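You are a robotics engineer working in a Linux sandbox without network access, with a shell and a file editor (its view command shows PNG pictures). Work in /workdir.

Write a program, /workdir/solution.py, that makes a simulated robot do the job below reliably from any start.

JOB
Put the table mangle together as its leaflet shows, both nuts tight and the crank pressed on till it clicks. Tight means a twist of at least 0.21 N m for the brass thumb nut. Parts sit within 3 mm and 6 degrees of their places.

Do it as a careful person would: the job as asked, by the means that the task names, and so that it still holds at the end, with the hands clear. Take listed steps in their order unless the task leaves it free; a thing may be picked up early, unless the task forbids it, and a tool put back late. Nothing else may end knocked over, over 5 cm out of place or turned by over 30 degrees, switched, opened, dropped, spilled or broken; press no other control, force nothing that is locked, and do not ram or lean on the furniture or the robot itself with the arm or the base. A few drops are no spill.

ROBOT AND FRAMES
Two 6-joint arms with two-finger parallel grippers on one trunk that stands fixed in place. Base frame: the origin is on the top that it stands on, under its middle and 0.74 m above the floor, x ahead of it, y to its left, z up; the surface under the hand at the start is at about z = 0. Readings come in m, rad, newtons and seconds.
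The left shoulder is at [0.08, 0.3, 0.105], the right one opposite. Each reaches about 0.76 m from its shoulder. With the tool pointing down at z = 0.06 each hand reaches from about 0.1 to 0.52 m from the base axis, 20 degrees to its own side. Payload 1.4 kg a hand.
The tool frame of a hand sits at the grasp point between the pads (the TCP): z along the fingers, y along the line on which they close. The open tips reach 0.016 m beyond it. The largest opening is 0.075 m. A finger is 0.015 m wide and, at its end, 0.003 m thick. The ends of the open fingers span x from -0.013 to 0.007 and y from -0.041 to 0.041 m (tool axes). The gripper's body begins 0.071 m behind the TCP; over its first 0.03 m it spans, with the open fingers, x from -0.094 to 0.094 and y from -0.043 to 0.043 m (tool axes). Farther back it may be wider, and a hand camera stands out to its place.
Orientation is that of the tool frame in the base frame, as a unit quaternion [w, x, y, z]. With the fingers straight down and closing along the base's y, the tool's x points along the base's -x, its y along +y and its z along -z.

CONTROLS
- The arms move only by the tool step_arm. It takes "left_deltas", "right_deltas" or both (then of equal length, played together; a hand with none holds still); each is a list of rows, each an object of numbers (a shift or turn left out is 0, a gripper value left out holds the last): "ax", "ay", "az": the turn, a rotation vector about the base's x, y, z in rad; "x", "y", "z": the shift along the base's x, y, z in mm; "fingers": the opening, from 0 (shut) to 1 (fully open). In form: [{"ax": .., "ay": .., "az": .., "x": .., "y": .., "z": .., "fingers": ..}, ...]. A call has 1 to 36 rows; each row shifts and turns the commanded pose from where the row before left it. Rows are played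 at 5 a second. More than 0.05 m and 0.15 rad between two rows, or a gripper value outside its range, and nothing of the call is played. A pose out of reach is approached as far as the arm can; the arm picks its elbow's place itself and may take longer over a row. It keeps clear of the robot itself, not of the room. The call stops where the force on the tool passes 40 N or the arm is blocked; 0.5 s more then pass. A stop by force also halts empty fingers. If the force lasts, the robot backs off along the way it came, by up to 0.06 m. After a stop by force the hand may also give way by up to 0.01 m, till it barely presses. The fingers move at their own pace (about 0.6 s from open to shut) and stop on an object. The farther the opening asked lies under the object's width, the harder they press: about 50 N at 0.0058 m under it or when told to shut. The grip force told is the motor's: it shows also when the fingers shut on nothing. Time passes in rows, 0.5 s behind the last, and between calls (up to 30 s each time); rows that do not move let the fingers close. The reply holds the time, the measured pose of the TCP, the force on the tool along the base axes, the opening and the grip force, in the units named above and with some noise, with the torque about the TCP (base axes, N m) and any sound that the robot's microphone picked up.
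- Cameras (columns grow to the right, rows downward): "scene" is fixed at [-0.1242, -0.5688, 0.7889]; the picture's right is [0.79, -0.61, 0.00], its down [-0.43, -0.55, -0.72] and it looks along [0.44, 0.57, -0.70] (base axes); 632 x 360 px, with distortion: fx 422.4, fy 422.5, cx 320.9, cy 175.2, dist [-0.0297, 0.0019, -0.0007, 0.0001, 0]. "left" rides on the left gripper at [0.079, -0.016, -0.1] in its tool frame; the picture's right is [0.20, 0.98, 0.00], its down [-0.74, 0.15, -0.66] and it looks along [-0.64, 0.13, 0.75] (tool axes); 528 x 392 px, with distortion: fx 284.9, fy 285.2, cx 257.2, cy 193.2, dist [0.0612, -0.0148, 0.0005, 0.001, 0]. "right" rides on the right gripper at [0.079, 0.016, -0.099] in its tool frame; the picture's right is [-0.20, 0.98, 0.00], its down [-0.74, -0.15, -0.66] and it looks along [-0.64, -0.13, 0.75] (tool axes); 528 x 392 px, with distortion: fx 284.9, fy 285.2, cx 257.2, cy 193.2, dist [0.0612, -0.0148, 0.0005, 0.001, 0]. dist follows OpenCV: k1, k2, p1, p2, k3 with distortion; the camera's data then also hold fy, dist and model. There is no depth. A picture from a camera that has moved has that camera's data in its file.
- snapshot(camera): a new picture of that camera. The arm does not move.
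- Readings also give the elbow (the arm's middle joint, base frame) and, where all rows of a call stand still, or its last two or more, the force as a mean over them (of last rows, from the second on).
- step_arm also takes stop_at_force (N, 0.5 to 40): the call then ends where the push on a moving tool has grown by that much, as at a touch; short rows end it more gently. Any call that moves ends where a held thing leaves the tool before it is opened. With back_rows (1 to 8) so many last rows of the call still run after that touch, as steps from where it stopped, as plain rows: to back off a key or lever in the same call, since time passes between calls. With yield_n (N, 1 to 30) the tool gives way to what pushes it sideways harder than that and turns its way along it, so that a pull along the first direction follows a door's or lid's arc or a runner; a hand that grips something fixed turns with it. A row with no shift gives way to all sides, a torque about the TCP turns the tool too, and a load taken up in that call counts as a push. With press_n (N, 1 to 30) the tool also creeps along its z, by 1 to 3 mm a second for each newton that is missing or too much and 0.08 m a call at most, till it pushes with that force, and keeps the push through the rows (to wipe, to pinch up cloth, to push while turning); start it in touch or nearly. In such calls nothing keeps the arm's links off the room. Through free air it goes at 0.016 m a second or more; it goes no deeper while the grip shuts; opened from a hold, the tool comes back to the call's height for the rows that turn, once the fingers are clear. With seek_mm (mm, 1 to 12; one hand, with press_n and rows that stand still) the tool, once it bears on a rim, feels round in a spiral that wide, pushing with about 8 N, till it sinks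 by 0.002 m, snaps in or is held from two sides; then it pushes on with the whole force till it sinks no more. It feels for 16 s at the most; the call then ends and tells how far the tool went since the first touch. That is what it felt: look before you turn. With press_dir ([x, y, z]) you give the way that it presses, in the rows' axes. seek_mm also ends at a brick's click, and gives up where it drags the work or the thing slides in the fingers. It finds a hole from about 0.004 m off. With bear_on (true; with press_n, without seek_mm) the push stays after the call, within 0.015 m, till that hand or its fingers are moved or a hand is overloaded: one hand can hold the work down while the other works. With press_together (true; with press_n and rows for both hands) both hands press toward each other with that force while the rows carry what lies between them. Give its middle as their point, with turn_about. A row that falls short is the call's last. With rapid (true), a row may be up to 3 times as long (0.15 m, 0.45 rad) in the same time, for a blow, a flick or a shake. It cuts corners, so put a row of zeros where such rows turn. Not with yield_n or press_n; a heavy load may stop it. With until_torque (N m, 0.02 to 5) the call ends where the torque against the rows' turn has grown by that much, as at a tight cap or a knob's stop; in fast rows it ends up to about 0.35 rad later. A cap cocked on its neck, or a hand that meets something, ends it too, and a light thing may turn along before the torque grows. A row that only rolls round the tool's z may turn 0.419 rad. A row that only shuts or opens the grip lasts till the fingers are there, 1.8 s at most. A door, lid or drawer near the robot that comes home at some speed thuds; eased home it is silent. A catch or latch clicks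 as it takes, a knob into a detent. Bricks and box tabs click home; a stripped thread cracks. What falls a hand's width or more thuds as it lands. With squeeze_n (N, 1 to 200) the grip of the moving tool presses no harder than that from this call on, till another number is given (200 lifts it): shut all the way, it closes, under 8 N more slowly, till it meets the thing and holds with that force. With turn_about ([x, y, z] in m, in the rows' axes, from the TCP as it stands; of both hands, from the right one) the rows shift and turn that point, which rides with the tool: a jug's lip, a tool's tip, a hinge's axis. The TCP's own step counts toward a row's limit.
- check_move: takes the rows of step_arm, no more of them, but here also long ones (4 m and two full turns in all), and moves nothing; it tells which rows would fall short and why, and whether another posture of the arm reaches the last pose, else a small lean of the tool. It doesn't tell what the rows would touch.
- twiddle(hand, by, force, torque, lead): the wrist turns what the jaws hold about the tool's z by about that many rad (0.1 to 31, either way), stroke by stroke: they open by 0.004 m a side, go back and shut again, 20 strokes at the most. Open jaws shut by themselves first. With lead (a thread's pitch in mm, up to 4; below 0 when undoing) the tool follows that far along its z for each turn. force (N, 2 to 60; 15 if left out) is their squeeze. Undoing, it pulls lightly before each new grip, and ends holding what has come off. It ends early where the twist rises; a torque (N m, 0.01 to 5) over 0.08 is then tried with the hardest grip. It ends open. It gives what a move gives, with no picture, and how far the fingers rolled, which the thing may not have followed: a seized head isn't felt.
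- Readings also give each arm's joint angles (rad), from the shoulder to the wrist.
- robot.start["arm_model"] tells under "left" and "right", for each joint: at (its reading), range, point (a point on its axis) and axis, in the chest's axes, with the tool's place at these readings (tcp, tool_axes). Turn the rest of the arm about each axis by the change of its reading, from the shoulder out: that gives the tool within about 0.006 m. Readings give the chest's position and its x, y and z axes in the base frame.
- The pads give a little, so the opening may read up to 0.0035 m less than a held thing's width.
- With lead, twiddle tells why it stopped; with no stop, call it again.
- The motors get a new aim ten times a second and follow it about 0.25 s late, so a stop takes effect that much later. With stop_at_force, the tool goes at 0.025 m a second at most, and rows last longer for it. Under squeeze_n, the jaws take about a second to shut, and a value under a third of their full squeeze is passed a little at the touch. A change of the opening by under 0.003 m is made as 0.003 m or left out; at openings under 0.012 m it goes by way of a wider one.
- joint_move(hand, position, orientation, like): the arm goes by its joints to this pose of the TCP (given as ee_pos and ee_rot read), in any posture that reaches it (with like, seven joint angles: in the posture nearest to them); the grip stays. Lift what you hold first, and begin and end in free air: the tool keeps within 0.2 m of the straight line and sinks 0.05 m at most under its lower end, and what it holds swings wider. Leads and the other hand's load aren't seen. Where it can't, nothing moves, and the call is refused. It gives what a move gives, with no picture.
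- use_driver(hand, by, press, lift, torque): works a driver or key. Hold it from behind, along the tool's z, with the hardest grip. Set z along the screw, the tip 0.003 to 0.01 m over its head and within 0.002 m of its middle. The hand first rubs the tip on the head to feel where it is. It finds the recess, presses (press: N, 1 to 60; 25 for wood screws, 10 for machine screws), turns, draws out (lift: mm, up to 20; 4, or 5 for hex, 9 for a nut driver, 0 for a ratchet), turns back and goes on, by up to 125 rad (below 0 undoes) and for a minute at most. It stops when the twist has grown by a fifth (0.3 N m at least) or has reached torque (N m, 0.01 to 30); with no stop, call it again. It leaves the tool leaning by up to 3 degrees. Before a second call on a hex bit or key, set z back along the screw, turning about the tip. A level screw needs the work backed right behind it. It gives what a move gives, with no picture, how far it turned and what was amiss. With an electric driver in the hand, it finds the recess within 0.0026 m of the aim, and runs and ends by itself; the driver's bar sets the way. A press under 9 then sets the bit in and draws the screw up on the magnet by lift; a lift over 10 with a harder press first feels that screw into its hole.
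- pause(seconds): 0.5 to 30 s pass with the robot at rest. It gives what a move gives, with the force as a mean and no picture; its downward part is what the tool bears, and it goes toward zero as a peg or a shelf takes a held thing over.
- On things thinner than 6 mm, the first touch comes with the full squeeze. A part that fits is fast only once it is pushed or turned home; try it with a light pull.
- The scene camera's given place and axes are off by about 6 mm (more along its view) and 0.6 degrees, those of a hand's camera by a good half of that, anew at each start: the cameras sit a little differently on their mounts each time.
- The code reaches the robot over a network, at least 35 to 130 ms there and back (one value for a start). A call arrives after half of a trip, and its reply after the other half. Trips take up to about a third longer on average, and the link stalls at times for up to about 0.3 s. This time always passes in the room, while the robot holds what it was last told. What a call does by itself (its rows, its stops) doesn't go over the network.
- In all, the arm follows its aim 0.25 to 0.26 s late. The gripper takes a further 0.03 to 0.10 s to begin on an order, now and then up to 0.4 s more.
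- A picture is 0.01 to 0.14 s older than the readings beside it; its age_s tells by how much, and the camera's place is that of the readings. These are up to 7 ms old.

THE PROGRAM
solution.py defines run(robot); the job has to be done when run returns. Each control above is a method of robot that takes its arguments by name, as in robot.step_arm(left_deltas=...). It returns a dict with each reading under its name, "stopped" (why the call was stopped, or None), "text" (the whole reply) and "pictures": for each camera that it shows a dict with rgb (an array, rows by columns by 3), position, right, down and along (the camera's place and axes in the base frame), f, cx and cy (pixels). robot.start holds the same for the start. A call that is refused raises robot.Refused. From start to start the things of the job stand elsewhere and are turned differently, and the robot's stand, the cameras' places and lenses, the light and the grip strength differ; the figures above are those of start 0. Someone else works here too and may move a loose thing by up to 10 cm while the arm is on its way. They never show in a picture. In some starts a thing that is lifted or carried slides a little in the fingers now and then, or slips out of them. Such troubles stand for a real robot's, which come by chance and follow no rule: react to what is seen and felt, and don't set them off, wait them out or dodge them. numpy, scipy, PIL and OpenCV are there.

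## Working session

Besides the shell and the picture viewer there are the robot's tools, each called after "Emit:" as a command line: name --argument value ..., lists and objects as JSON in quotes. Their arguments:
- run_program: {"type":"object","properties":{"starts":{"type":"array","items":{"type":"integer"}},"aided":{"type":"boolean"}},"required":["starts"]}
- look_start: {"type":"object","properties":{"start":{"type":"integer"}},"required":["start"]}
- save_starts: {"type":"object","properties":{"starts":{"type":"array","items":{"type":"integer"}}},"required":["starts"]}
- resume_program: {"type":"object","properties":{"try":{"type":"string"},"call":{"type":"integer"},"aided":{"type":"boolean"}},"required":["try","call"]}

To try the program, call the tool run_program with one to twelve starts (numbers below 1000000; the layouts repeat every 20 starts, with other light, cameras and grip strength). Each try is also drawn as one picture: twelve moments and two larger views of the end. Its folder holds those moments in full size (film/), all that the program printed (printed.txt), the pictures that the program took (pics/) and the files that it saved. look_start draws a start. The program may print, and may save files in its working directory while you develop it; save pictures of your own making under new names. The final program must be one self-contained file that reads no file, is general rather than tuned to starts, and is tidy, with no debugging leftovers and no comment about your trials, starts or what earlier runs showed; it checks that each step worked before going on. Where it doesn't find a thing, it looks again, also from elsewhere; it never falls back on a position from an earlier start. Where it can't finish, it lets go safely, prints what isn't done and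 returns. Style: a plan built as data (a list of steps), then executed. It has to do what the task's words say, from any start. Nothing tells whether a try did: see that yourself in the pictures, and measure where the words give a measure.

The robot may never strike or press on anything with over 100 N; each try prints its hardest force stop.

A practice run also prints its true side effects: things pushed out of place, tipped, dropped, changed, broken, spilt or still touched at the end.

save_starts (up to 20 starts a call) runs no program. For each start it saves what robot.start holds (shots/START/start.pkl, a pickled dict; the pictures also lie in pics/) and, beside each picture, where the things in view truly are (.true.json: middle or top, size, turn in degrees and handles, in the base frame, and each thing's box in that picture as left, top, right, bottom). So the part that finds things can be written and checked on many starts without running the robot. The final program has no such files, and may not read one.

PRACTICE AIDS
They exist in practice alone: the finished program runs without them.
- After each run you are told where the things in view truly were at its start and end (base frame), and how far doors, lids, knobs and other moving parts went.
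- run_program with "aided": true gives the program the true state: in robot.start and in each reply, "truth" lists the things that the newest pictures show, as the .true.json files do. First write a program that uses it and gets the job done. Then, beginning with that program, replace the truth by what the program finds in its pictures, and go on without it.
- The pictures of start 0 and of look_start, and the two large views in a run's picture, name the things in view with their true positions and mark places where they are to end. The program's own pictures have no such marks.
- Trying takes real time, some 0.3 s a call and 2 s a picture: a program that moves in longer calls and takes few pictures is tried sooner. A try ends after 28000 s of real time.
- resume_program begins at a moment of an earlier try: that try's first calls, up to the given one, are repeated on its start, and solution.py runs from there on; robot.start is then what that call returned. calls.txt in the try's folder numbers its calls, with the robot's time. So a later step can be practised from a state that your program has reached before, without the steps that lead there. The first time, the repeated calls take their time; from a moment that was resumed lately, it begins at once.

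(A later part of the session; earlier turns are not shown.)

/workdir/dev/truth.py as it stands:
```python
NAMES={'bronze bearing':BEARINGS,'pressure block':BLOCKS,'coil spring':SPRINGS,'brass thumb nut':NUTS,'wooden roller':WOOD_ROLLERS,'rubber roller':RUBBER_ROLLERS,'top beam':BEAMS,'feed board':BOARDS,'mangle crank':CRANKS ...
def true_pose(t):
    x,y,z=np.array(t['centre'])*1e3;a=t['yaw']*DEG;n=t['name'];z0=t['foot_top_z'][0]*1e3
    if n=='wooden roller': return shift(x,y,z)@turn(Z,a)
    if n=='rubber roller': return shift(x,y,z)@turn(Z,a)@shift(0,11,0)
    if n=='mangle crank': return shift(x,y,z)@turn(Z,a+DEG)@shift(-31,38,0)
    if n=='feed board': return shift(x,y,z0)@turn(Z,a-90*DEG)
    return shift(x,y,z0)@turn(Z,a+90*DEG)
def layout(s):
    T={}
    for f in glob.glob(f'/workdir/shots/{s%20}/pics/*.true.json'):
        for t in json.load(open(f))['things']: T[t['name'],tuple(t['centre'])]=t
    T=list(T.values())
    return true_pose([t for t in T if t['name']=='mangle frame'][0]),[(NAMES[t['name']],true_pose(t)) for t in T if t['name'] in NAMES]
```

```bash
cd /workdir; grep -n "TROUBLE\|STEP" runs/024_start11/log.txt | head -40; grep -n "TROUBLE\|STEP" runs/024_start0/log.txt | tail -24 | cut -c1-220; cat dev/harness.py; cat dev/main.py
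```

```text
1:STEP 0 fold the arms back #0 t0
11:STEP 1 find the frame #14 t17
18:STEP 2 take the measure of the arms #16 t22
43:STEP 3 find the parts #41 t96
733:STEP 4 fit the right bearing #74 t220
777:TROUBLE #90 fit the right bearing: stopped in row 6 (right hand): the held thing left the tool; the commanded pose is now the measured one 
883:STEP 5 fit the left bearing #150 t324
1194:TROUBLE #194 fit the left bearing: the bearing is not to be found 
1380:TROUBLE #242 fit the left bearing: the bearing is not to be found 
1562:TROUBLE #290 fit the left bearing: the bearing is not to be found 
1721:TROUBLE #333 fit the left bearing: the bearing is not to be found 
1869:TROUBLE #379 fit the left bearing: the bearing is not to be found 
2393:TROUBLE #467 fit the left bearing: the bearing is not to be found 
2670:TROUBLE #510 fit the left bearing: the bearing is not to be found 
2975:TROUBLE #562 fit the left bearing: the bearing is not to be found 
3780:TROUBLE #661 fit the left bearing: the bearing is not to be found 
4124:TROUBLE #716 fit the left bearing: the bearing is not to be found 
1754:STEP 16 tighten the left nut #794 t1344
1912:STEP 17 fit the front feed board #949 t1609
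1975:STEP 18 fit the rear feed board #988 t1660
2066:STEP 19 fit the crank #1055 t1777
2111:TROUBLE #1090 fit the crank: the fingers did not close on the crank as they should 
2363:TROUBLE #1229 fit the crank: a pose is out of the arm's reach 
2376:TROUBLE #1229 fit the crank: cannot reshape array of size 0 into shape (0,74,newaxis) 
2390:TROUBLE #1229 fit the crank: cannot reshape array of size 0 into shape (0,74,newaxis) 
2404:TROUBLE #1229 fit the crank: cannot reshape array of size 0 into shape (0,74,newaxis) 
2418:TROUBLE #1229 fit the crank: cannot reshape array of size 0 into shape (0,74,newaxis) 
2432:TROUBLE #1229 fit the crank: cannot reshape array of size 0 into shape (0,74,newaxis) 
2446:TROUBLE #1229 fit the crank: cannot reshape array of size 0 into shape (0,74,newaxis) 
2460:TROUBLE #1229 fit the crank: cannot reshape array of size 0 into shape (0,74,newaxis) 
2474:TROUBLE #1229 fit the crank: cannot reshape array of size 0 into shape (0,74,newaxis) 
2487:TROUBLE #1229 withdraw: cannot reshape array of size 0 into shape (0,74,newaxis) 
2500:TROUBLE #1229 withdraw: cannot reshape array of size 0 into shape (0,74,newaxis) 
2513:TROUBLE #1229 withdraw: cannot reshape array of size 0 into shape (0,74,newaxis) 
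2526:TROUBLE #1229 withdraw: cannot reshape array of size 0 into shape (0,74,newaxis) 
2539:TROUBLE #1229 withdraw: cannot reshape array of size 0 into shape (0,74,newaxis) 
2552:TROUBLE #1229 withdraw: cannot reshape array of size 0 into shape (0,74,newaxis) 
2565:TROUBLE #1229 withdraw: cannot reshape array of size 0 into shape (0,74,newaxis) 
2578:TROUBLE #1229 withdraw: cannot reshape array of size 0 into shape (0,74,newaxis) 
2591:TROUBLE #1229 withdraw: cannot reshape array of size 0 into shape (0,74,newaxis) 
2604:TROUBLE #1229 withdraw: cannot reshape array of size 0 into shape (0,74,newaxis) 

# ---- development harness ----
import pickle,os,time,json,glob,traceback,types
np.set_printoptions(precision=2,suppress=True,linewidth=170)
LOG=open('log.txt','w')
def log(*a): print(*a,file=LOG,flush=True)
exec(open('/workdir/dev/truth.py').read())
class Counted:
    def __init__(s,robot,n=0): s.robot,s.n,s.start,s.Refused,s.clock,s.last=robot,n,robot.start,robot.Refused,0,None
    def __getattr__(s,name):
        def f(**kw):
            r=getattr(s.robot,name)(**kw);s.n+=1;s.clock=r.get('clock',s.clock);s.last=r
            extra=[l for l in r['text'].split('\n') if not l.startswith(('left_','right_','clock','chest','taken','left joints','right joints'))]
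            if extra and name!='check_move': log('   #%d t%.0f'%(s.n,s.clock),'SAYS',extra)
            return r
        return f
def short(T): v=as_motion(T);return '%s %s'%(np.round(v[:3],1),np.round(v[3:]/DEG,1))
class Dev:
    def note(s,tag,arm,tool):
        a=arm.placed();log('  #%d t%.0f'%(s.robot.n,s.robot.clock),tag,arm.name,'off',np.round(a[:3,3]-tool[:3,3],1),np.round(Rotation.from_matrix(a[:3,:3]@tool[:3,:3].T).as_rotvec()/DEG,1),'F',arm.force,'gap %.1f W %.2f'%(arm.gap,arm.weight))
    def save_rel(s,tag,part): log('  REL',tag,part.name,short(relative(s.frame,part)))
    def play(s,arm,path,*a,**k):
        super().play(arm,path,*a,**k);q=np.atleast_2d(path)[-1];T=link_poses(arm.parent.local,q)[-1]
        log('      play #%d'%s.robot.n,arm.name[0],len(np.atleast_2d(path)),'off',np.round(arm.placed()[:3,3]-T[:3,3],1),'dq',(arm.joints-q)/DEG,'push',arm.push.astype(int),'c',arm.bias/DEG,'w',arm.band/DEG,'F',arm.force,'W %.2f'%arm.weight)
        with open('stiff.txt','a') as f: print(arm.name,*solve_joints(arm_base(arm.name),arm.aim),*arm.motors(s.robot.last),*arm.force,*arm.torque,file=f)
    def snapshot(s,arm):
        shot=super().snapshot(arm);shot.n=s.robot.n;shot.pic=s.robot.last['pictures'][arm.name];return shot
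    def noted(s,arm,shot,body,before,fit):
        if fit.count:
            log('    #%d'%shot.n,arm.name[0],body.name,'sup %.2f n %d'%(fit.support,fit.count),'fit',short(motion(fit.values)),'d %.0f'%np.linalg.norm(before[:3,3]))
            os.makedirs('fits',exist_ok=True)
            sid=lambda so:([k for k,v in globals().items() if v is so]+[float(2*so.pieces[0].corners[0,1]+1.6) if isinstance(so.pieces[0],Hull) else 0])[0]
            pickle.dump(dict(solid=sid(body.solid),before=before,pose=before@motion(fit.values),others=[(sid(so),T) for so,T in s.in_sight(arm,body)],sup=fit.support,camera=arm.camera.placed(),hand=arm.name),open('fits/%d_%s.pkl'%(shot.n,body.name.split()[-1]),'wb'))
            if not os.path.exists('fits/%d.pic'%shot.n): pickle.dump(shot.pic,open('fits/%d.pic'%shot.n,'wb'))
    def report(s):
        for t in s.things: log('   thing',t.name,short(relative(s.frame,t)) if getattr(t,'seat',None) else short(t.placed()))
        for a in s.arms.values(): log('   arm',a.name,a.error[:6]/DEG,short(inverse(arm_base(a.name))@a.parent.local),'mount',short(inverse(camera_mount(a.name))@a.camera.local))
    def save(s,tag):
        names={id(v):k for k,v in globals().items() if isinstance(v,(Solid,Kind,type)) and (not isinstance(v,type) or v.__module__==Arm.__module__ or v in(Attitude,Grasp,Hold,Errand))};names.update({id(st.arguments[-1]):k for k,st in enumerate(PLAN) if st.arguments})
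        class P(pickle.Pickler):
            def persistent_id(p,o): return 'robot' if o is s.robot else names.get(id(o))
        with open('ck_%s.pkl'%tag,'wb') as f: P(f).dump((s.robot.n,s.__dict__))
        log('CHECKPOINT',tag,'call',s.robot.n,'t %.0f'%s.robot.clock)
    def restore(s,path):
        class U(pickle.Unpickler):
            def persistent_load(u,k): return s.robot if k=='robot' else PLAN[k].arguments[-1] if isinstance(k,int) else globals()[k]
        n,d=U(open(path,'rb')).load();s.__dict__.update(d);s.robot.n=n
    def from_truth(s,start):
        F,parts=layout(start);s.zones=[leaflet_zone(F)];s.suppose(s.frame,None,F,sigmas((1,1,.05),(.02,.02,.7)));s.things=[s.frame]
        for k,T in parts:
            p=[p for p in s.parts if p.kind is k and p not in s.things][0];s.suppose(p,None,T,sigmas((2,2,1),(.3,.3,2)));s.things.append(p)
        a,b=[t.local for t in s.things[1:] if t.kind.axis[1]];R=a.copy();R[:3,3]=(a[:3,3]+b[:3,3])/2*(1,1,0);s.rest.local=R;s.things.append(s.rest)
    def strayed(s,body,fit): log('    STRAYED',body.name,'%.2f'%fit.support,short(motion(fit.values)))
    def matched(s,kind,rest,pose,full,contrast):
        if full>.4: log('       match',kind.name,rest,short(pose),'full %.2f contrast %.2f'%(full,contrast))
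    def tried(s,kind,pose,support,bonus): log('       tried',kind.name,short(pose),'sup %.2f bonus %.2f'%(support,bonus))
    def sightings(s,arm,shot,kinds,*a):
        if hasattr(shot,'n'):
            os.makedirs('scans',exist_ok=True)
            pickle.dump(dict(pic=shot.pic,hand=arm.name,camera=arm.camera.placed(),link={h:a.link for h,a in s.arms.items()},arms={h:(a.error,a.parent.local,a.camera.local,a.gap) for h,a in s.arms.items()},things=[(t.name,t.placed()) for t in s.things]),open('scans/%d_%d.pkl'%(shot.n,len(glob.glob('scans/%d_*'%shot.n))),'wb'))
        t=time.process_time();r=super().sightings(arm,shot,kinds,*a)
        log('   SIGHT #%d'%getattr(shot,'n',0),arm.name,'%.1fs'%(time.process_time()-t),[(x.kind.name,'%.2f'%x.worth,tuple(int(v) for v in x.pose[:3,3])) for x in r]);return r
    def against_truth(s,start):
        F,parts=layout(start);G=min((s.frame.placed(),s.frame.placed()@turn(Z,math.pi)),key=lambda T:apart(T,F)[1]);out=['frame %.0f/%.1f'%(apart(G,F)[0],apart(G,F)[1]/DEG)]
        for p in s.parts:
            if p not in s.things: out.append('MISSING '+p.name);continue
            if p.seat: continue
            P=F@inverse(G)@p.placed();e=[apart(P,p.kind.nearest(T,P)) for k,T in parts if k is p.kind]
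            d,a=min(e) if e else (0,0);log('   TRUTH',p.name,'%.1f %.1f'%(d,a/DEG),short(P))
            if d>6 or a>8*DEG: out.append('%s %.0f/%.0f'%(p.name,d,a/DEG))
        return out
PLAN=build_plan();PARTS=[st.arguments[0] for st in PLAN if st.action is Assembler.fit]
def start_number(): return int(os.getcwd().split('start')[-1].split('_')[0])
def _planned(s,cost,grasps,stops,count,poses,pick,place):
    tilt=lambda h:'held' if h.pose is None else '%.0f/%.2f'%(np.degrees(np.arccos(-(h.pose@h.grasp.tool)[2,2])),h.arm.room(h.joints).min())
    s.last_plan='%.1f %s %s w%.0f pick %s seat %s'%(cost,''.join('LR'[g//count] for g in grasps),[tuple(int(v) for v in poses[k][:3,3]) for k in stops],place.grasp.width,tilt(pick),tilt(place));s.last_place=place;log('  PLAN',s.last_plan)
Dev.planned=_planned
class J(Dev,Assembler): pass
def run(robot):
    j=J(Counted(robot),PARTS) if not RESUME else J.__new__(J);first=0
    if RESUME: j.robot=Counted(robot);j.restore(RESUME[0]);first=RESUME[1];PATCH(j)
    import builtins
    def say(*a): log('TROUBLE #%d'%j.robot.n,*a,'\n',traceback.format_exc(limit=-3));builtins.print('#%d'%j.robot.n,*a)
    globals()['print']=lambda *a,**k:builtins.print(*a,**k) if k else say(*a)
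    try:
        for k,step in enumerate(PLAN[:LAST]):
            if k<first: continue
            log('STEP',k,step.title,'#%d t%.0f'%(j.robot.n,j.robot.clock))
            if not carry_out(j,step): builtins.print('FAILED',step.title);break
            j.save(str(k+1))
            if k==3: r=j.against_truth(start_number());log(r);builtins.print(*r,sep='; ')
        else: builtins.print('DONE')
        carry_out(j,Step('withdraw',Assembler.withdraw))
    except Exception: log(traceback.format_exc());builtins.print('CRASH',traceback.format_exc(limit=-1))
    j.report()
RESUME=None;LAST=99
def PATCH(j): pass
```

```bash
cd /workdir; sed -n 733,790p runs/024_start11/log.txt | cut -c1-200 | grep -v "play #"; sed -n 883,1194p runs/024_start11/log.txt | grep -v "play #" | grep -v "frame sup" | cut -c1-170 | head -90; cat dev/ss.py
```

```text
STEP 4 fit the right bearing #74 t220
    #76 r frame sup 0.59 n 605 fit [-0.1  0.3  0.1] [ 0.  -0.   0.1] d 413
       match bearing 0 [ 249.8 -163.7    2. ] [  0.    0.  169.8] full 0.78 contrast 0.57
       match bearing 1 [ 255.6 -147.7    9.5] [89.8 -6.5 -6.5] full 0.66 contrast 0.48
       match bearing 2 [ 261.  -165.4   15.5] [-13.7 -89.2 -13.7] full 0.78 contrast 0.60
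       match bearing 3 [ 251.7 -163.6   26. ] [ 28.1 177.8   0. ] full 0.76 contrast 0.55
       tried bearing [ 248.  -160.6    2. ] [  0.    0.  173.4] sup 0.72 bonus 0.35
       tried bearing [ 252.6 -167.1    2. ] [ -0.   -0.  -96.8] sup 0.22 bonus 0.35
       tried bearing [ 255.8 -155.1    9.5] [89.6 -9.8 -9.8] sup 0.27 bonus 0.24
       tried bearing [ 240.1 -157.1    9.5] [71.4 65.8 65.8] sup 0.20 bonus 0.24
       tried bearing [ 234.6 -159.1   15.5] [124.5  -5.9 124.5] sup 0.45 bonus 0.30
       tried bearing [ 246.7 -152.1   15.5] [ 75.  -65.4  75. ] sup 0.22 bonus 0.30
       tried bearing [ 247.6 -160.5   26. ] [ 11.  179.7   0. ] sup 0.56 bonus 0.27
       tried bearing [ 252.5 -167.    26. ] [ 117.3 -136.5   -0. ] sup 0.27 bonus 0.27
       tried bearing [ 248.  -160.7    1.8] [ 0.   0.  -6.7] sup 0.72 bonus 0.43
       match nut 0 [ 252.2 -167.5    2. ] [  0.    0.  146.1] full 0.70 contrast 0.51
       match nut 1 [ 257.2 -162.7   18. ] [ 117.7 -136.2   -0. ] full 0.74 contrast 0.55
       match nut 2 [ 252.6 -151.9   16. ] [ 59.1 -75.2  59.1] full 0.86 contrast 0.63
       match nut 3 [ 249.6 -156.3    6.5] [ 32.8 -31.1  88.7] full 0.79 contrast 0.59
       tried nut [ 252.7 -165.9    2. ] [  0.    0.  146.1] sup 0.12 bonus 0.32
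       tried nut [ 256.5 -167.7   18. ] [ 117.6 -136.3   -0. ] sup 0.08 bonus 0.27
       tried nut [ 243.7 -168.9   16. ] [-67.9 -70.2 -67.9] sup 0.22 bonus 0.32
       tried nut [ 245.2 -163.5    6.5] [-29.8 -32.8 -80.8] sup 0.13 bonus 0.30
   SIGHT #76 right 1.0s [('bearing', '1.15', (248, -160, 1))]
    #76 r bearing sup 0.74 n 169 fit [ 0.7 -0.4 -0.8] [-0.5 -0.5  0.4] d 225
  PLAN 0.8 R [] w15 pick 38/0.50 seat 37/0.29
    #79 r frame sup 0.54 n 329 fit [ 0.7 -1.8 -1.2] [-0.2 -0.  -0.2] d 411
    #79 r bearing sup 0.63 n 162 fit [1.3 0.3 1.3] [0.1 1.2 1.2] d 161
    #81 r frame sup 0.45 n 270 fit [ 0.9 -2.1 -0.4] [-0.   0.1 -0.2] d 409
    #81 r bearing sup 0.65 n 163 fit [ 0.8 -0.4  0. ] [-0.5  1.3  0.4] d 150
    #83 r frame sup 0.41 n 190 fit [-0.5  0.9 -0.2] [0.  0.1 0.1] d 408
    #83 r bearing sup 0.64 n 163 fit [ 1.5  0.3 -0.2] [-0.2  0.3  0.5] d 142
    #89 r frame sup 0.58 n 348 fit [-0.1 -0.5 -0.2] [-0.  0. -0.] d 416
    #89 r bearing sup 0.68 n 113 fit [-0.1  0.5  0.4] [ 0.4 -0.4 -0.6] d 141
  PLAN 0.4 R [] w15 pick held seat 38/0.31
   #90 t247 SAYS ['stopped in row 6 (right hand): the held thing left the tool; the commanded pose is now the measured one']
TROUBLE #90 fit the right bearing: stopped in row 6 (right hand): the held thing left the tool; the commanded pose is now the measured one 
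 Traceback (most recent call last):
  File "solution.py", line 1536, in travel
    self.play(arm, joint_path(arm, arm.joints, route, 1.0 if load is None else 0.6))
    ~~~~~~~~~^^^^^^^^^^^^^^^^^^^^^^^^^^^^^^^^^^^^^^^^^^^^^^^^^^^^^^^^^^^^^^^^^^^^^^^
  File "solution.py", line 2611, in play
    super().play(arm,path,*a,**k);q=np.atleast_2d(path)[-1];T=link_poses(arm.parent.local,q)[-1]
    ~~~~~~~~~~~~^^^^^^^^^^^^^^^^^
  File "solution.py", line 1503, in play
    raise (Dropped if "left the tool" in reply["stopped"] else Trouble)(reply["stopped"])
<run_path>.Dropped: stopped in row 6 (right hand): the held thing left the tool; the commanded pose is now the measured one

       match bearing 0 [ 156.9 -339.9    2. ] [  -0.    -0.  -129.8] full 0.76 contrast 0.68
STEP 5 fit the left bearing #150 t324
       match bearing 0 [ 403.1 -373.3    2. ] [  0.    0.  149.4] full 0.71 contrast 0.39
       match bearing 1 [ 392.7 -357.1    9.5] [88.9 16.7 16.7] full 0.75 contrast 0.42
       match bearing 2 [ 404.3 -376.3   15.5] [-35.4 -84.9 -35.4] full 0.78 contrast 0.40
       match bearing 3 [ 402.8 -374.2   26. ] [171.  -56.2  -0. ] full 0.73 contrast 0.40
       match bearing 0 [ 282.6 -124.     2. ] [  -0.    -0.  -146.2] full 0.83 contrast 0.50
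       match bearing 1 [ 275.  -117.6    9.5] [78.7 51.9 51.9] full 0.86 contrast 0.62
       match bearing 2 [ 276.2 -112.    15.5] [ 67.4 -70.5  67.4] full 0.92 contrast 0.57
       match bearing 3 [ 281.1 -122.2   26. ] [114.9 138.5   0. ] full 0.87 contrast 0.59
       tried bearing [ 400.1 -374.6    2. ] [  0.    0.  161.4] sup 0.23 bonus 0.26
       tried bearing [ 403.2 -376.5    2. ] [  -0.    -0.  -119.2] sup 0.12 bonus 0.26
       tried bearing [ 391.1 -361.1    9.5] [86.1 30.9 30.9] sup 0.19 bonus 0.21
       tried bearing [ 407.9 -360.3    9.5] [ 83.7 -39.1 -39.1] sup 0.22 bonus 0.21
       tried bearing [ 389.7 -354.2   15.5] [ 85.8 -56.9  85.8] sup 0.24 bonus 0.20
       tried bearing [ 400.2 -359.4   15.5] [ 19.8 -88.4  19.8] sup 0.26 bonus 0.20
       tried bearing [ 401.5 -372.9   26. ] [178.7 -21.9  -0. ] sup 0.20 bonus 0.20
       tried bearing [ 403.7 -375.5   26. ] [162.8  76.7   0. ] sup 0.13 bonus 0.20
       tried bearing [ 283.3 -124.4    2. ] [  -0.    -0.  -157.6] sup 0.18 bonus 0.31
       tried bearing [ 285.2 -121.9    2. ] [  0.    0.  -59.2] sup 0.20 bonus 0.31
       tried bearing [ 270.2 -122.6    9.5] [71.2 66.1 66.1] sup 0.34 bonus 0.31
       tried bearing [ 279.8 -137.2    9.5] [ 17.3 118.3 118.3] sup 0.39 bonus 0.31
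       tried bearing [ 279.3 -112.8   15.5] [ 65.3 -71.8  65.3] sup 0.36 bonus 0.28
       tried bearing [ 284.6 -129.3   15.5] [ -3.2 -90.   -3.2] sup 0.26 bonus 0.28
       tried bearing [ 282.8 -122.2   26. ] [113.1 140.    0. ] sup 0.23 bonus 0.29
       tried bearing [ 277.7 -120.4   26. ] [ 11.2 179.7   0. ] sup 0.16 bonus 0.29
       match nut 0 [ 396.9 -373.5    2. ] [  0.    0.  148.8] full 0.82 contrast 0.43
       match nut 1 [ 410.8 -376.1   18. ] [  76.1 -163.1   -0. ] full 0.76 contrast 0.49
       match nut 2 [ 395.7 -357.2   16. ] [ 60.5 -74.5  60.5] full 0.89 contrast 0.47
       match nut 3 [ 396.5 -362.8    6.5] [ 27.9 -33.8  75.5] full 0.90 contrast 0.55
       match nut 0 [ 279.8 -122.9    2. ] [  -0.    -0.  -146.5] full 0.95 contrast 0.65
       match nut 1 [ 288.8 -124.6   18. ] [ 113.  -140.1   -0. ] full 0.95 contrast 0.65
       match nut 2 [ 267.4 -117.9   16. ] [113.7 -24.8 113.7] full 0.95 contrast 0.56
       match nut 3 [ 278.2 -116.8    6.5] [ 38.8 -27.  105. ] full 0.98 contrast 0.60
       tried nut [ 400.1 -372.7    2. ] [  0.    0.  148.8] sup 0.28 bonus 0.28
       tried nut [ 409.5 -380.6   18. ] [  76.  -163.2   -0. ] sup 0.20 bonus 0.25
       tried nut [ 395.4 -361.4   16. ] [ 75.9 -64.7  75.9] sup 0.29 bonus 0.24
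       tried nut [ 400.2 -362.9    6.5] [ 22.4 -36.2  60.7] sup 0.35 bonus 0.27
       tried nut [ 279.1 -123.1    2. ] [  -0.    -0.  -146.5] sup 0.15 bonus 0.39
       tried nut [ 288.7 -123.8   18. ] [ 113.  -140.1   -0. ] sup 0.09 bonus 0.32
       tried nut [ 285.2 -126.3   16. ] [-14.3 -89.2 -14.3] sup 0.19 bonus 0.28
       tried nut [ 281.6 -130.3    6.5] [-21.3 -36.7 -57.8] sup 0.16 bonus 0.30
   SIGHT #155 right 1.7s []
       match bearing 0 [ 283.7 -119.6    2. ] [  0.    0.  -40.7] full 0.88 contrast 0.54
       match bearing 1 [ 282.  -132.8    9.5] [   0.5 -127.  -127. ] full 0.80 contrast 0.58
       match bearing 2 [ 286.3 -132.4   15.5] [-61.4 -74.  -61.4] full 0.89 contrast 0.54
       match bearing 3 [ 279.2 -119.7   26. ] [ 18.8 179.    0. ] full 0.89 contrast 0.60
       tried bearing [ 283.3 -121.2    2. ] [  0.    0.  -35.2] sup 0.23 bonus 0.33
       tried bearing [ 289.  -119.4    2. ] [ 0.   0.  57.6] sup 0.30 bonus 0.33
       tried bearing [ 281.2 -109.9    9.5] [89.9  3.6  3.6] sup 0.44 bonus 0.29
       tried bearing [ 295.3 -122.     9.5] [ 66.8 -73.1 -73.1] sup 0.44 bonus 0.29
       tried bearing [ 283.9 -133.1   15.5] [-78.4 -62.9 -78.4] sup 0.36 bonus 0.27
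       tried bearing [ 301.  -127.2   15.5] [ -3.8 -89.9  -3.8] sup 0.27 bonus 0.27
       tried bearing [ 286.1 -126.1   26. ] [  9.3 179.8   0. ] sup 0.25 bonus 0.30
       tried bearing [ 282.9 -120.    26. ] [ 120.4 -133.8   -0. ] sup 0.31 bonus 0.30
       match nut 0 [ 283.6 -119.6    2. ] [ 0.   0.  88.6] full 0.88 contrast 0.63
       match nut 1 [ 279.3 -120.1   18. ] [173.9  46.3   0. ] full 0.90 contrast 0.57
       match nut 2 [ 275.3 -129.3   16. ] [-98.6 -44.4 -98.6] full 0.94 contrast 0.59
       match nut 3 [ 278.8 -126.5    6.5] [ -42.2  -24.3 -114.4] full 0.88 contrast 0.63
       tried nut [ 283.8 -120.8    2. ] [ 0.   0.  88.6] sup 0.18 bonus 0.38
       tried nut [ 279.9 -121.    18. ] [173.9  46.3   0. ] sup 0.13 bonus 0.29
       tried nut [ 275.2 -128.7   16. ] [-103.   -39.2 -103. ] sup 0.13 bonus 0.30
       tried nut [ 288.2 -118.7    6.5] [ 24.  -35.6  65. ] sup 0.15 bonus 0.31
   SIGHT #158 right 0.9s []
       match bearing 0 [ 294.7 -404.7    2. ] [  0.    0.  143.9] full 0.50 contrast 0.26
       match bearing 1 [ 289.6 -424.3    9.5] [ 19.9 116.8 116.8] full 0.46 contrast 0.25
       match bearing 2 [ 301.  -410.2   15.5] [-30.2 -86.3 -30.2] full 0.51 contrast 0.31
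       match bearing 3 [ 282.2 -397.8   26. ] [173.9 -46.4  -0. ] full 0.41 contrast 0.28
       match bearing 0 [ 290.3 -445.2    2. ] [  0.   0. -61.] full 0.65 contrast 0.34
       match bearing 1 [ 285.5 -457.3    9.5] [ 36.2 105.4 105.4] full 0.64 contrast 0.35
       match bearing 2 [ 298.7 -461.3   15.5] [-44.6 -81.8 -44.6] full 0.67 contrast 0.42
       match bearing 3 [ 289.  -446.6   26. ] [157.5 -87.2  -0. ] full 0.70 contrast 0.41
       tried bearing [ 294.3 -406.9    2. ] [  0.    0.  144.3] sup 0.21 bonus 0.19
       tried bearing [ 295.6 -400.5    2. ] [  -0.    -0.  -126.1] sup 0.25 bonus 0.19
       tried bearing [ 283.3 -399.    15.5] [106.8 -34.4 106.8] sup 0.27 bonus 0.15
       tried bearing [ 298.7 -390.1   15.5] [ 42.9 -82.4  42.9] sup 0.29 bonus 0.15
       tried bearing [ 290.4 -446.7    2. ] [  0.    0.  -81.6] sup 0.34 bonus 0.23
       tried bearing [ 288.1 -442.3    2. ] [ 0.   0.  29.9] sup 0.17 bonus 0.23
       tried bearing [ 302.2 -442.1    9.5] [ 81.4 -45.5 -45.5] sup 0.29 bonus 0.18
       tried bearing [ 283.6 -436.1    9.5] [86.8 28.  28. ] sup 0.24 bonus 0.18
       tried bearing [ 281.2 -443.9   15.5] [ 96.1 -47.   96.1] sup 0.34 bonus 0.21
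       tried bearing [ 287.9 -463.    15.5] [-98.7 -44.2 -98.7] sup 0.32 bonus 0.21
       tried bearing [ 288.  -446.1   26. ] [ 145.6 -105.9   -0. ] sup 0.29 bonus 0.21
       tried bearing [ 286.4 -440.4   26. ] [171.4  54.9   0. ] sup 0.24 bonus 0.21
       match nut 0 [ 294.2 -402.8    2. ] [  -0.    -0.  -138.1] full 0.46 contrast 0.26
       match nut 1 [ 290.4 -402.5   18. ] [ 71.2 165.3   0. ] full 0.40 contrast 0.20
       match nut 2 [ 288.5 -391.1   16. ] [ 52.4 -78.5  52.4] full 0.47 contrast 0.31
       match nut 3 [ 288.  -403.9    6.5] [ -55.4  -10.3 -150.1] full 0.49 contrast 0.25
       match nut 0 [ 292.5 -443.6    2. ] [  -0.    -0.  -167.5] full 0.70 contrast 0.41
       match nut 1 [ 290.8 -449.7   18. ] [ 15.3 179.3   0. ] full 0.64 contrast 0.35
       match nut 2 [ 278.5 -440.3   16. ] [119.4 -15.4 119.4] full 0.71 contrast 0.46
# ss.py run cols scale [n..] : the scan pictures
exec(open('/workdir/dev/lib.py').read())
run='/workdir/runs/'+sys.argv[1];cols,sc=int(sys.argv[2]),float(sys.argv[3]);ims=[]
fs=sorted(glob.glob(run+'/scans/*_0.pkl'),key=lambda f:int(f.split('/')[-1].split('_')[0]))
for f in fs:
    n=f.split('/')[-1].split('_')[0]
    if sys.argv[4:] and n not in sys.argv[4:]: continue
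    d=pickle.load(open(f,'rb'));im=canvas(Shot(d['pic']),sc);cv2.putText(im,n+d['hand'][0],(3,14),0,.5,(255,255,255));ims.append(im)
tile(ims,cols)
```

```bash
cd /workdir; export OMP_NUM_THREADS=1; python3 dev/ss.py 024_start11 2 1.0 155 158 161 164; cat src/20_models.py; grep -n "rests" src/50_belief.py src/65_grasping.py src/60_planning.py
```

```text
# ----------------------------------------------------------------------------
# The mangle. The frame's origin is under its middle, y runs along the rollers
# to the left, x from the front board to the rear one.
# ----------------------------------------------------------------------------

POST_Y, POST_TOP, STUD_X, STUD_TOP, PILLAR_TOP = 124.0, 122.6, 22.5, 182.0, 155.0
PIN_X, PIN_Y, SHELF_TOP, PIN_TOP = 48.0, 75.0, 66.6, 79.5
BASE_TOP, CRADLE_X, CRADLE_Z = 14.0, 38.0, 32.0
HANDLE = np.array([62.0, -55, 0])
BOTH = (-1, 1)


def frame_solid():
    top, bead = BASE_TOP, 6.5
    a, b = 77.7 - bead, 145.1 - bead
    pieces = [box((-a, a), (-b, b), (0, top), "green", True)]
    for s in BOTH:
        pieces += [Rod((s * a, -b, 8.9), (s * a, b, 8.9), bead, "green", True),
                   Rod((-a, s * b, 8.9), (a, s * b, 8.9), bead, "green", True),
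                   box((-14.5, 14.5), (s * 112.3, s * 135.6), (top, 49), "green"),
                   Rod((-s * STUD_X, s * POST_Y, PILLAR_TOP), (-s * STUD_X, s * POST_Y, STUD_TOP), 2.7, "steel")]
        for t in BOTH:
            pillar, pin = np.array([t * STUD_X, s * POST_Y, 0]), np.array([t * PIN_X, s * PIN_Y, 0])
            pieces += [box((t * 14.5, t * 30.5), (s * 112.3, s * 135.6), (top, POST_TOP), "green"),
                       box((t * 6.7, t * 14.5), (s * 112.3, s * 115.4), (49, POST_TOP), "green"),
                       box((t * 6.7, t * 14.5), (s * 132.5, s * 135.6), (49, POST_TOP), "green"),
                       prism([(t * 30.5, top), (t * 56, top), (t * 30.5, 47)], (s * 112.3, s * 135.6), "green"),
                       Rod(pillar + POST_TOP * Z, pillar + PILLAR_TOP * Z, 6.1, "steel"),
                       box((t * 32.1, t * 71.7), (s * 66.25, s * 83.75), (62.5, SHELF_TOP), "green"),
                       Rod(pin + SHELF_TOP * Z, pin + (PIN_TOP - 2) * Z, 3.7, "steel", True),
                       Rod(pin + (PIN_TOP - 2) * Z, pin + PIN_TOP * Z, 2.9, "steel"),
                       Rod(pin + top * Z, pin + 62.5 * Z, 6.85, "green", True)]
    return Solid(pieces, 3.5)


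def notched(plain, open_side, colour):
    """A slide block from its plain face to the face with the shaft's notch."""
    deep = math.copysign(6.3, open_side - plain)
    floor, knee = open_side - deep, open_side - 0.62 * deep
    pieces = [box((-13.5, 13.5), (-7.5, 7.5), (plain, floor), colour)]
    for t in BOTH:
        pieces += [prism([(t * 13.5, floor), (t * 13.5, knee), (t * 4.7, knee), (t * 1.6, floor)], (-7.5, 7.5), colour),
                   prism([(t * 13.5, knee), (t * 13.5, open_side), (t * 6.3, open_side), (t * 4.7, knee)],
                         (-7.5, 7.5), colour)]
    return pieces


def roller_solid(colour, right_end, stub=()):
    return Solid([Rod(-110 * Y, 110 * Y, 22, colour), Rod(110 * Y, 140 * Y, 5.6, "steel"),
                  Rod(-110 * Y, -right_end * Y, 5.6, "steel"), *stub], 3)


def beam_solid():
    rib = Hull([(x, s * y, z) for x in (-6.8, 6.8) for s in BOTH for y, z in ((84, 10), (45, 32))], "green")
    holes = [bore((-s * STUD_X, s * POST_Y, 10), Z, 3.5) for s in BOTH]
    return Solid([box((-30, 30), (-138, 138), (0, 10), "green"), rib, *holes], 3)


def board_solid():
    holes = [bore((-4, s * PIN_Y, 8), Z, 4.5) for s in BOTH]
    return Solid([box((-25, 25), (-100, 100), (0, 8), "wood"), box((13.5, 25), (-60, 60), (8, 22), "wood"), *holes], 2.5)


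def crank_solid():
    """The origin is the mouth of the bore, which opens toward y; the arm points along x."""
    ys = np.linspace(24, 76.5, 14)
    radii = np.interp((ys[1:] + ys[:-1]) / 2, (24, 40, 56, 68, 76.5), (7.3, 9.8, 11, 10.6, 6))
    handle = [Rod((62, -start, 0), (62, -end, 0), radius, "handle", blended=end < ys[-1])
              for start, end, radius in zip(ys, ys[1:], radii)]
    return Solid([Rod(0 * Y, -24 * Y, 11, "green"), box((0, 68), (-15.2, -24), (-6, 6), "green"),
                  bore(0 * Y, Y, 4.6), *handle], 1.8)


def rest_solid():
    rails = [box((-58.4, 58.4), (s * 119.2, s * 128.7), (6, 26), "wood") for s in BOTH]
    lugs = [box((x - 3.8, x + 3.8), (s * 119.2, s * 128.7), (26, 36), "wood") for s in BOTH for x in (-49, -27, 27, 49)]
    return Solid([box((-62.7, 62.7), (-165, 165), (5.3, 6), "wood"), *rails, *lugs], 4)


FRAME, REST, BEAM, BOARD, CRANK = frame_solid(), rest_solid(), beam_solid(), board_solid(), crank_solid()
BEARING = Solid(notched(0, 24, "bronze"), 1.3)
BLOCK = Solid(notched(26.5, 0, "white") + [Rod(26.5 * Z, 35.8 * Z, 4.5, "white", True), Rod(35.8 * Z, 38 * Z, 3.1, "white")], 1.3)
SPRING = Solid([Rod(0.3 * Z, 25.7 * Z, 7.85, "red"), bore(25.7 * Z, Z, 5.5)], 1.3)
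NUT = Solid([Rod(6 * Z, 16 * Z, 14, "brass"), Rod(0 * Z, 6 * Z, 7, "brass"), bore(16 * Z, Z, 3)], 1.5)
WOOD_ROLLER = roller_solid("wood", 140)
RUBBER_ROLLER = roller_solid("blue", 146, [Rod(-146 * Y, -162 * Y, 4, "steel")])
LADEN_REST = Solid(REST.pieces + [piece.moved(shift(-CRADLE_X, 0, CRADLE_Z)) for piece in WOOD_ROLLER.pieces], 4)
src/50_belief.py:200:        """A move has fallen short, so that the robot's aim is known only from where the arm rests."""
src/50_belief.py:215:        """A joint that was moved in free air rests on an edge of its friction band."""
src/65_grasping.py:29:        self.rests = [self.resting(unit(up)) for up in ups]
```

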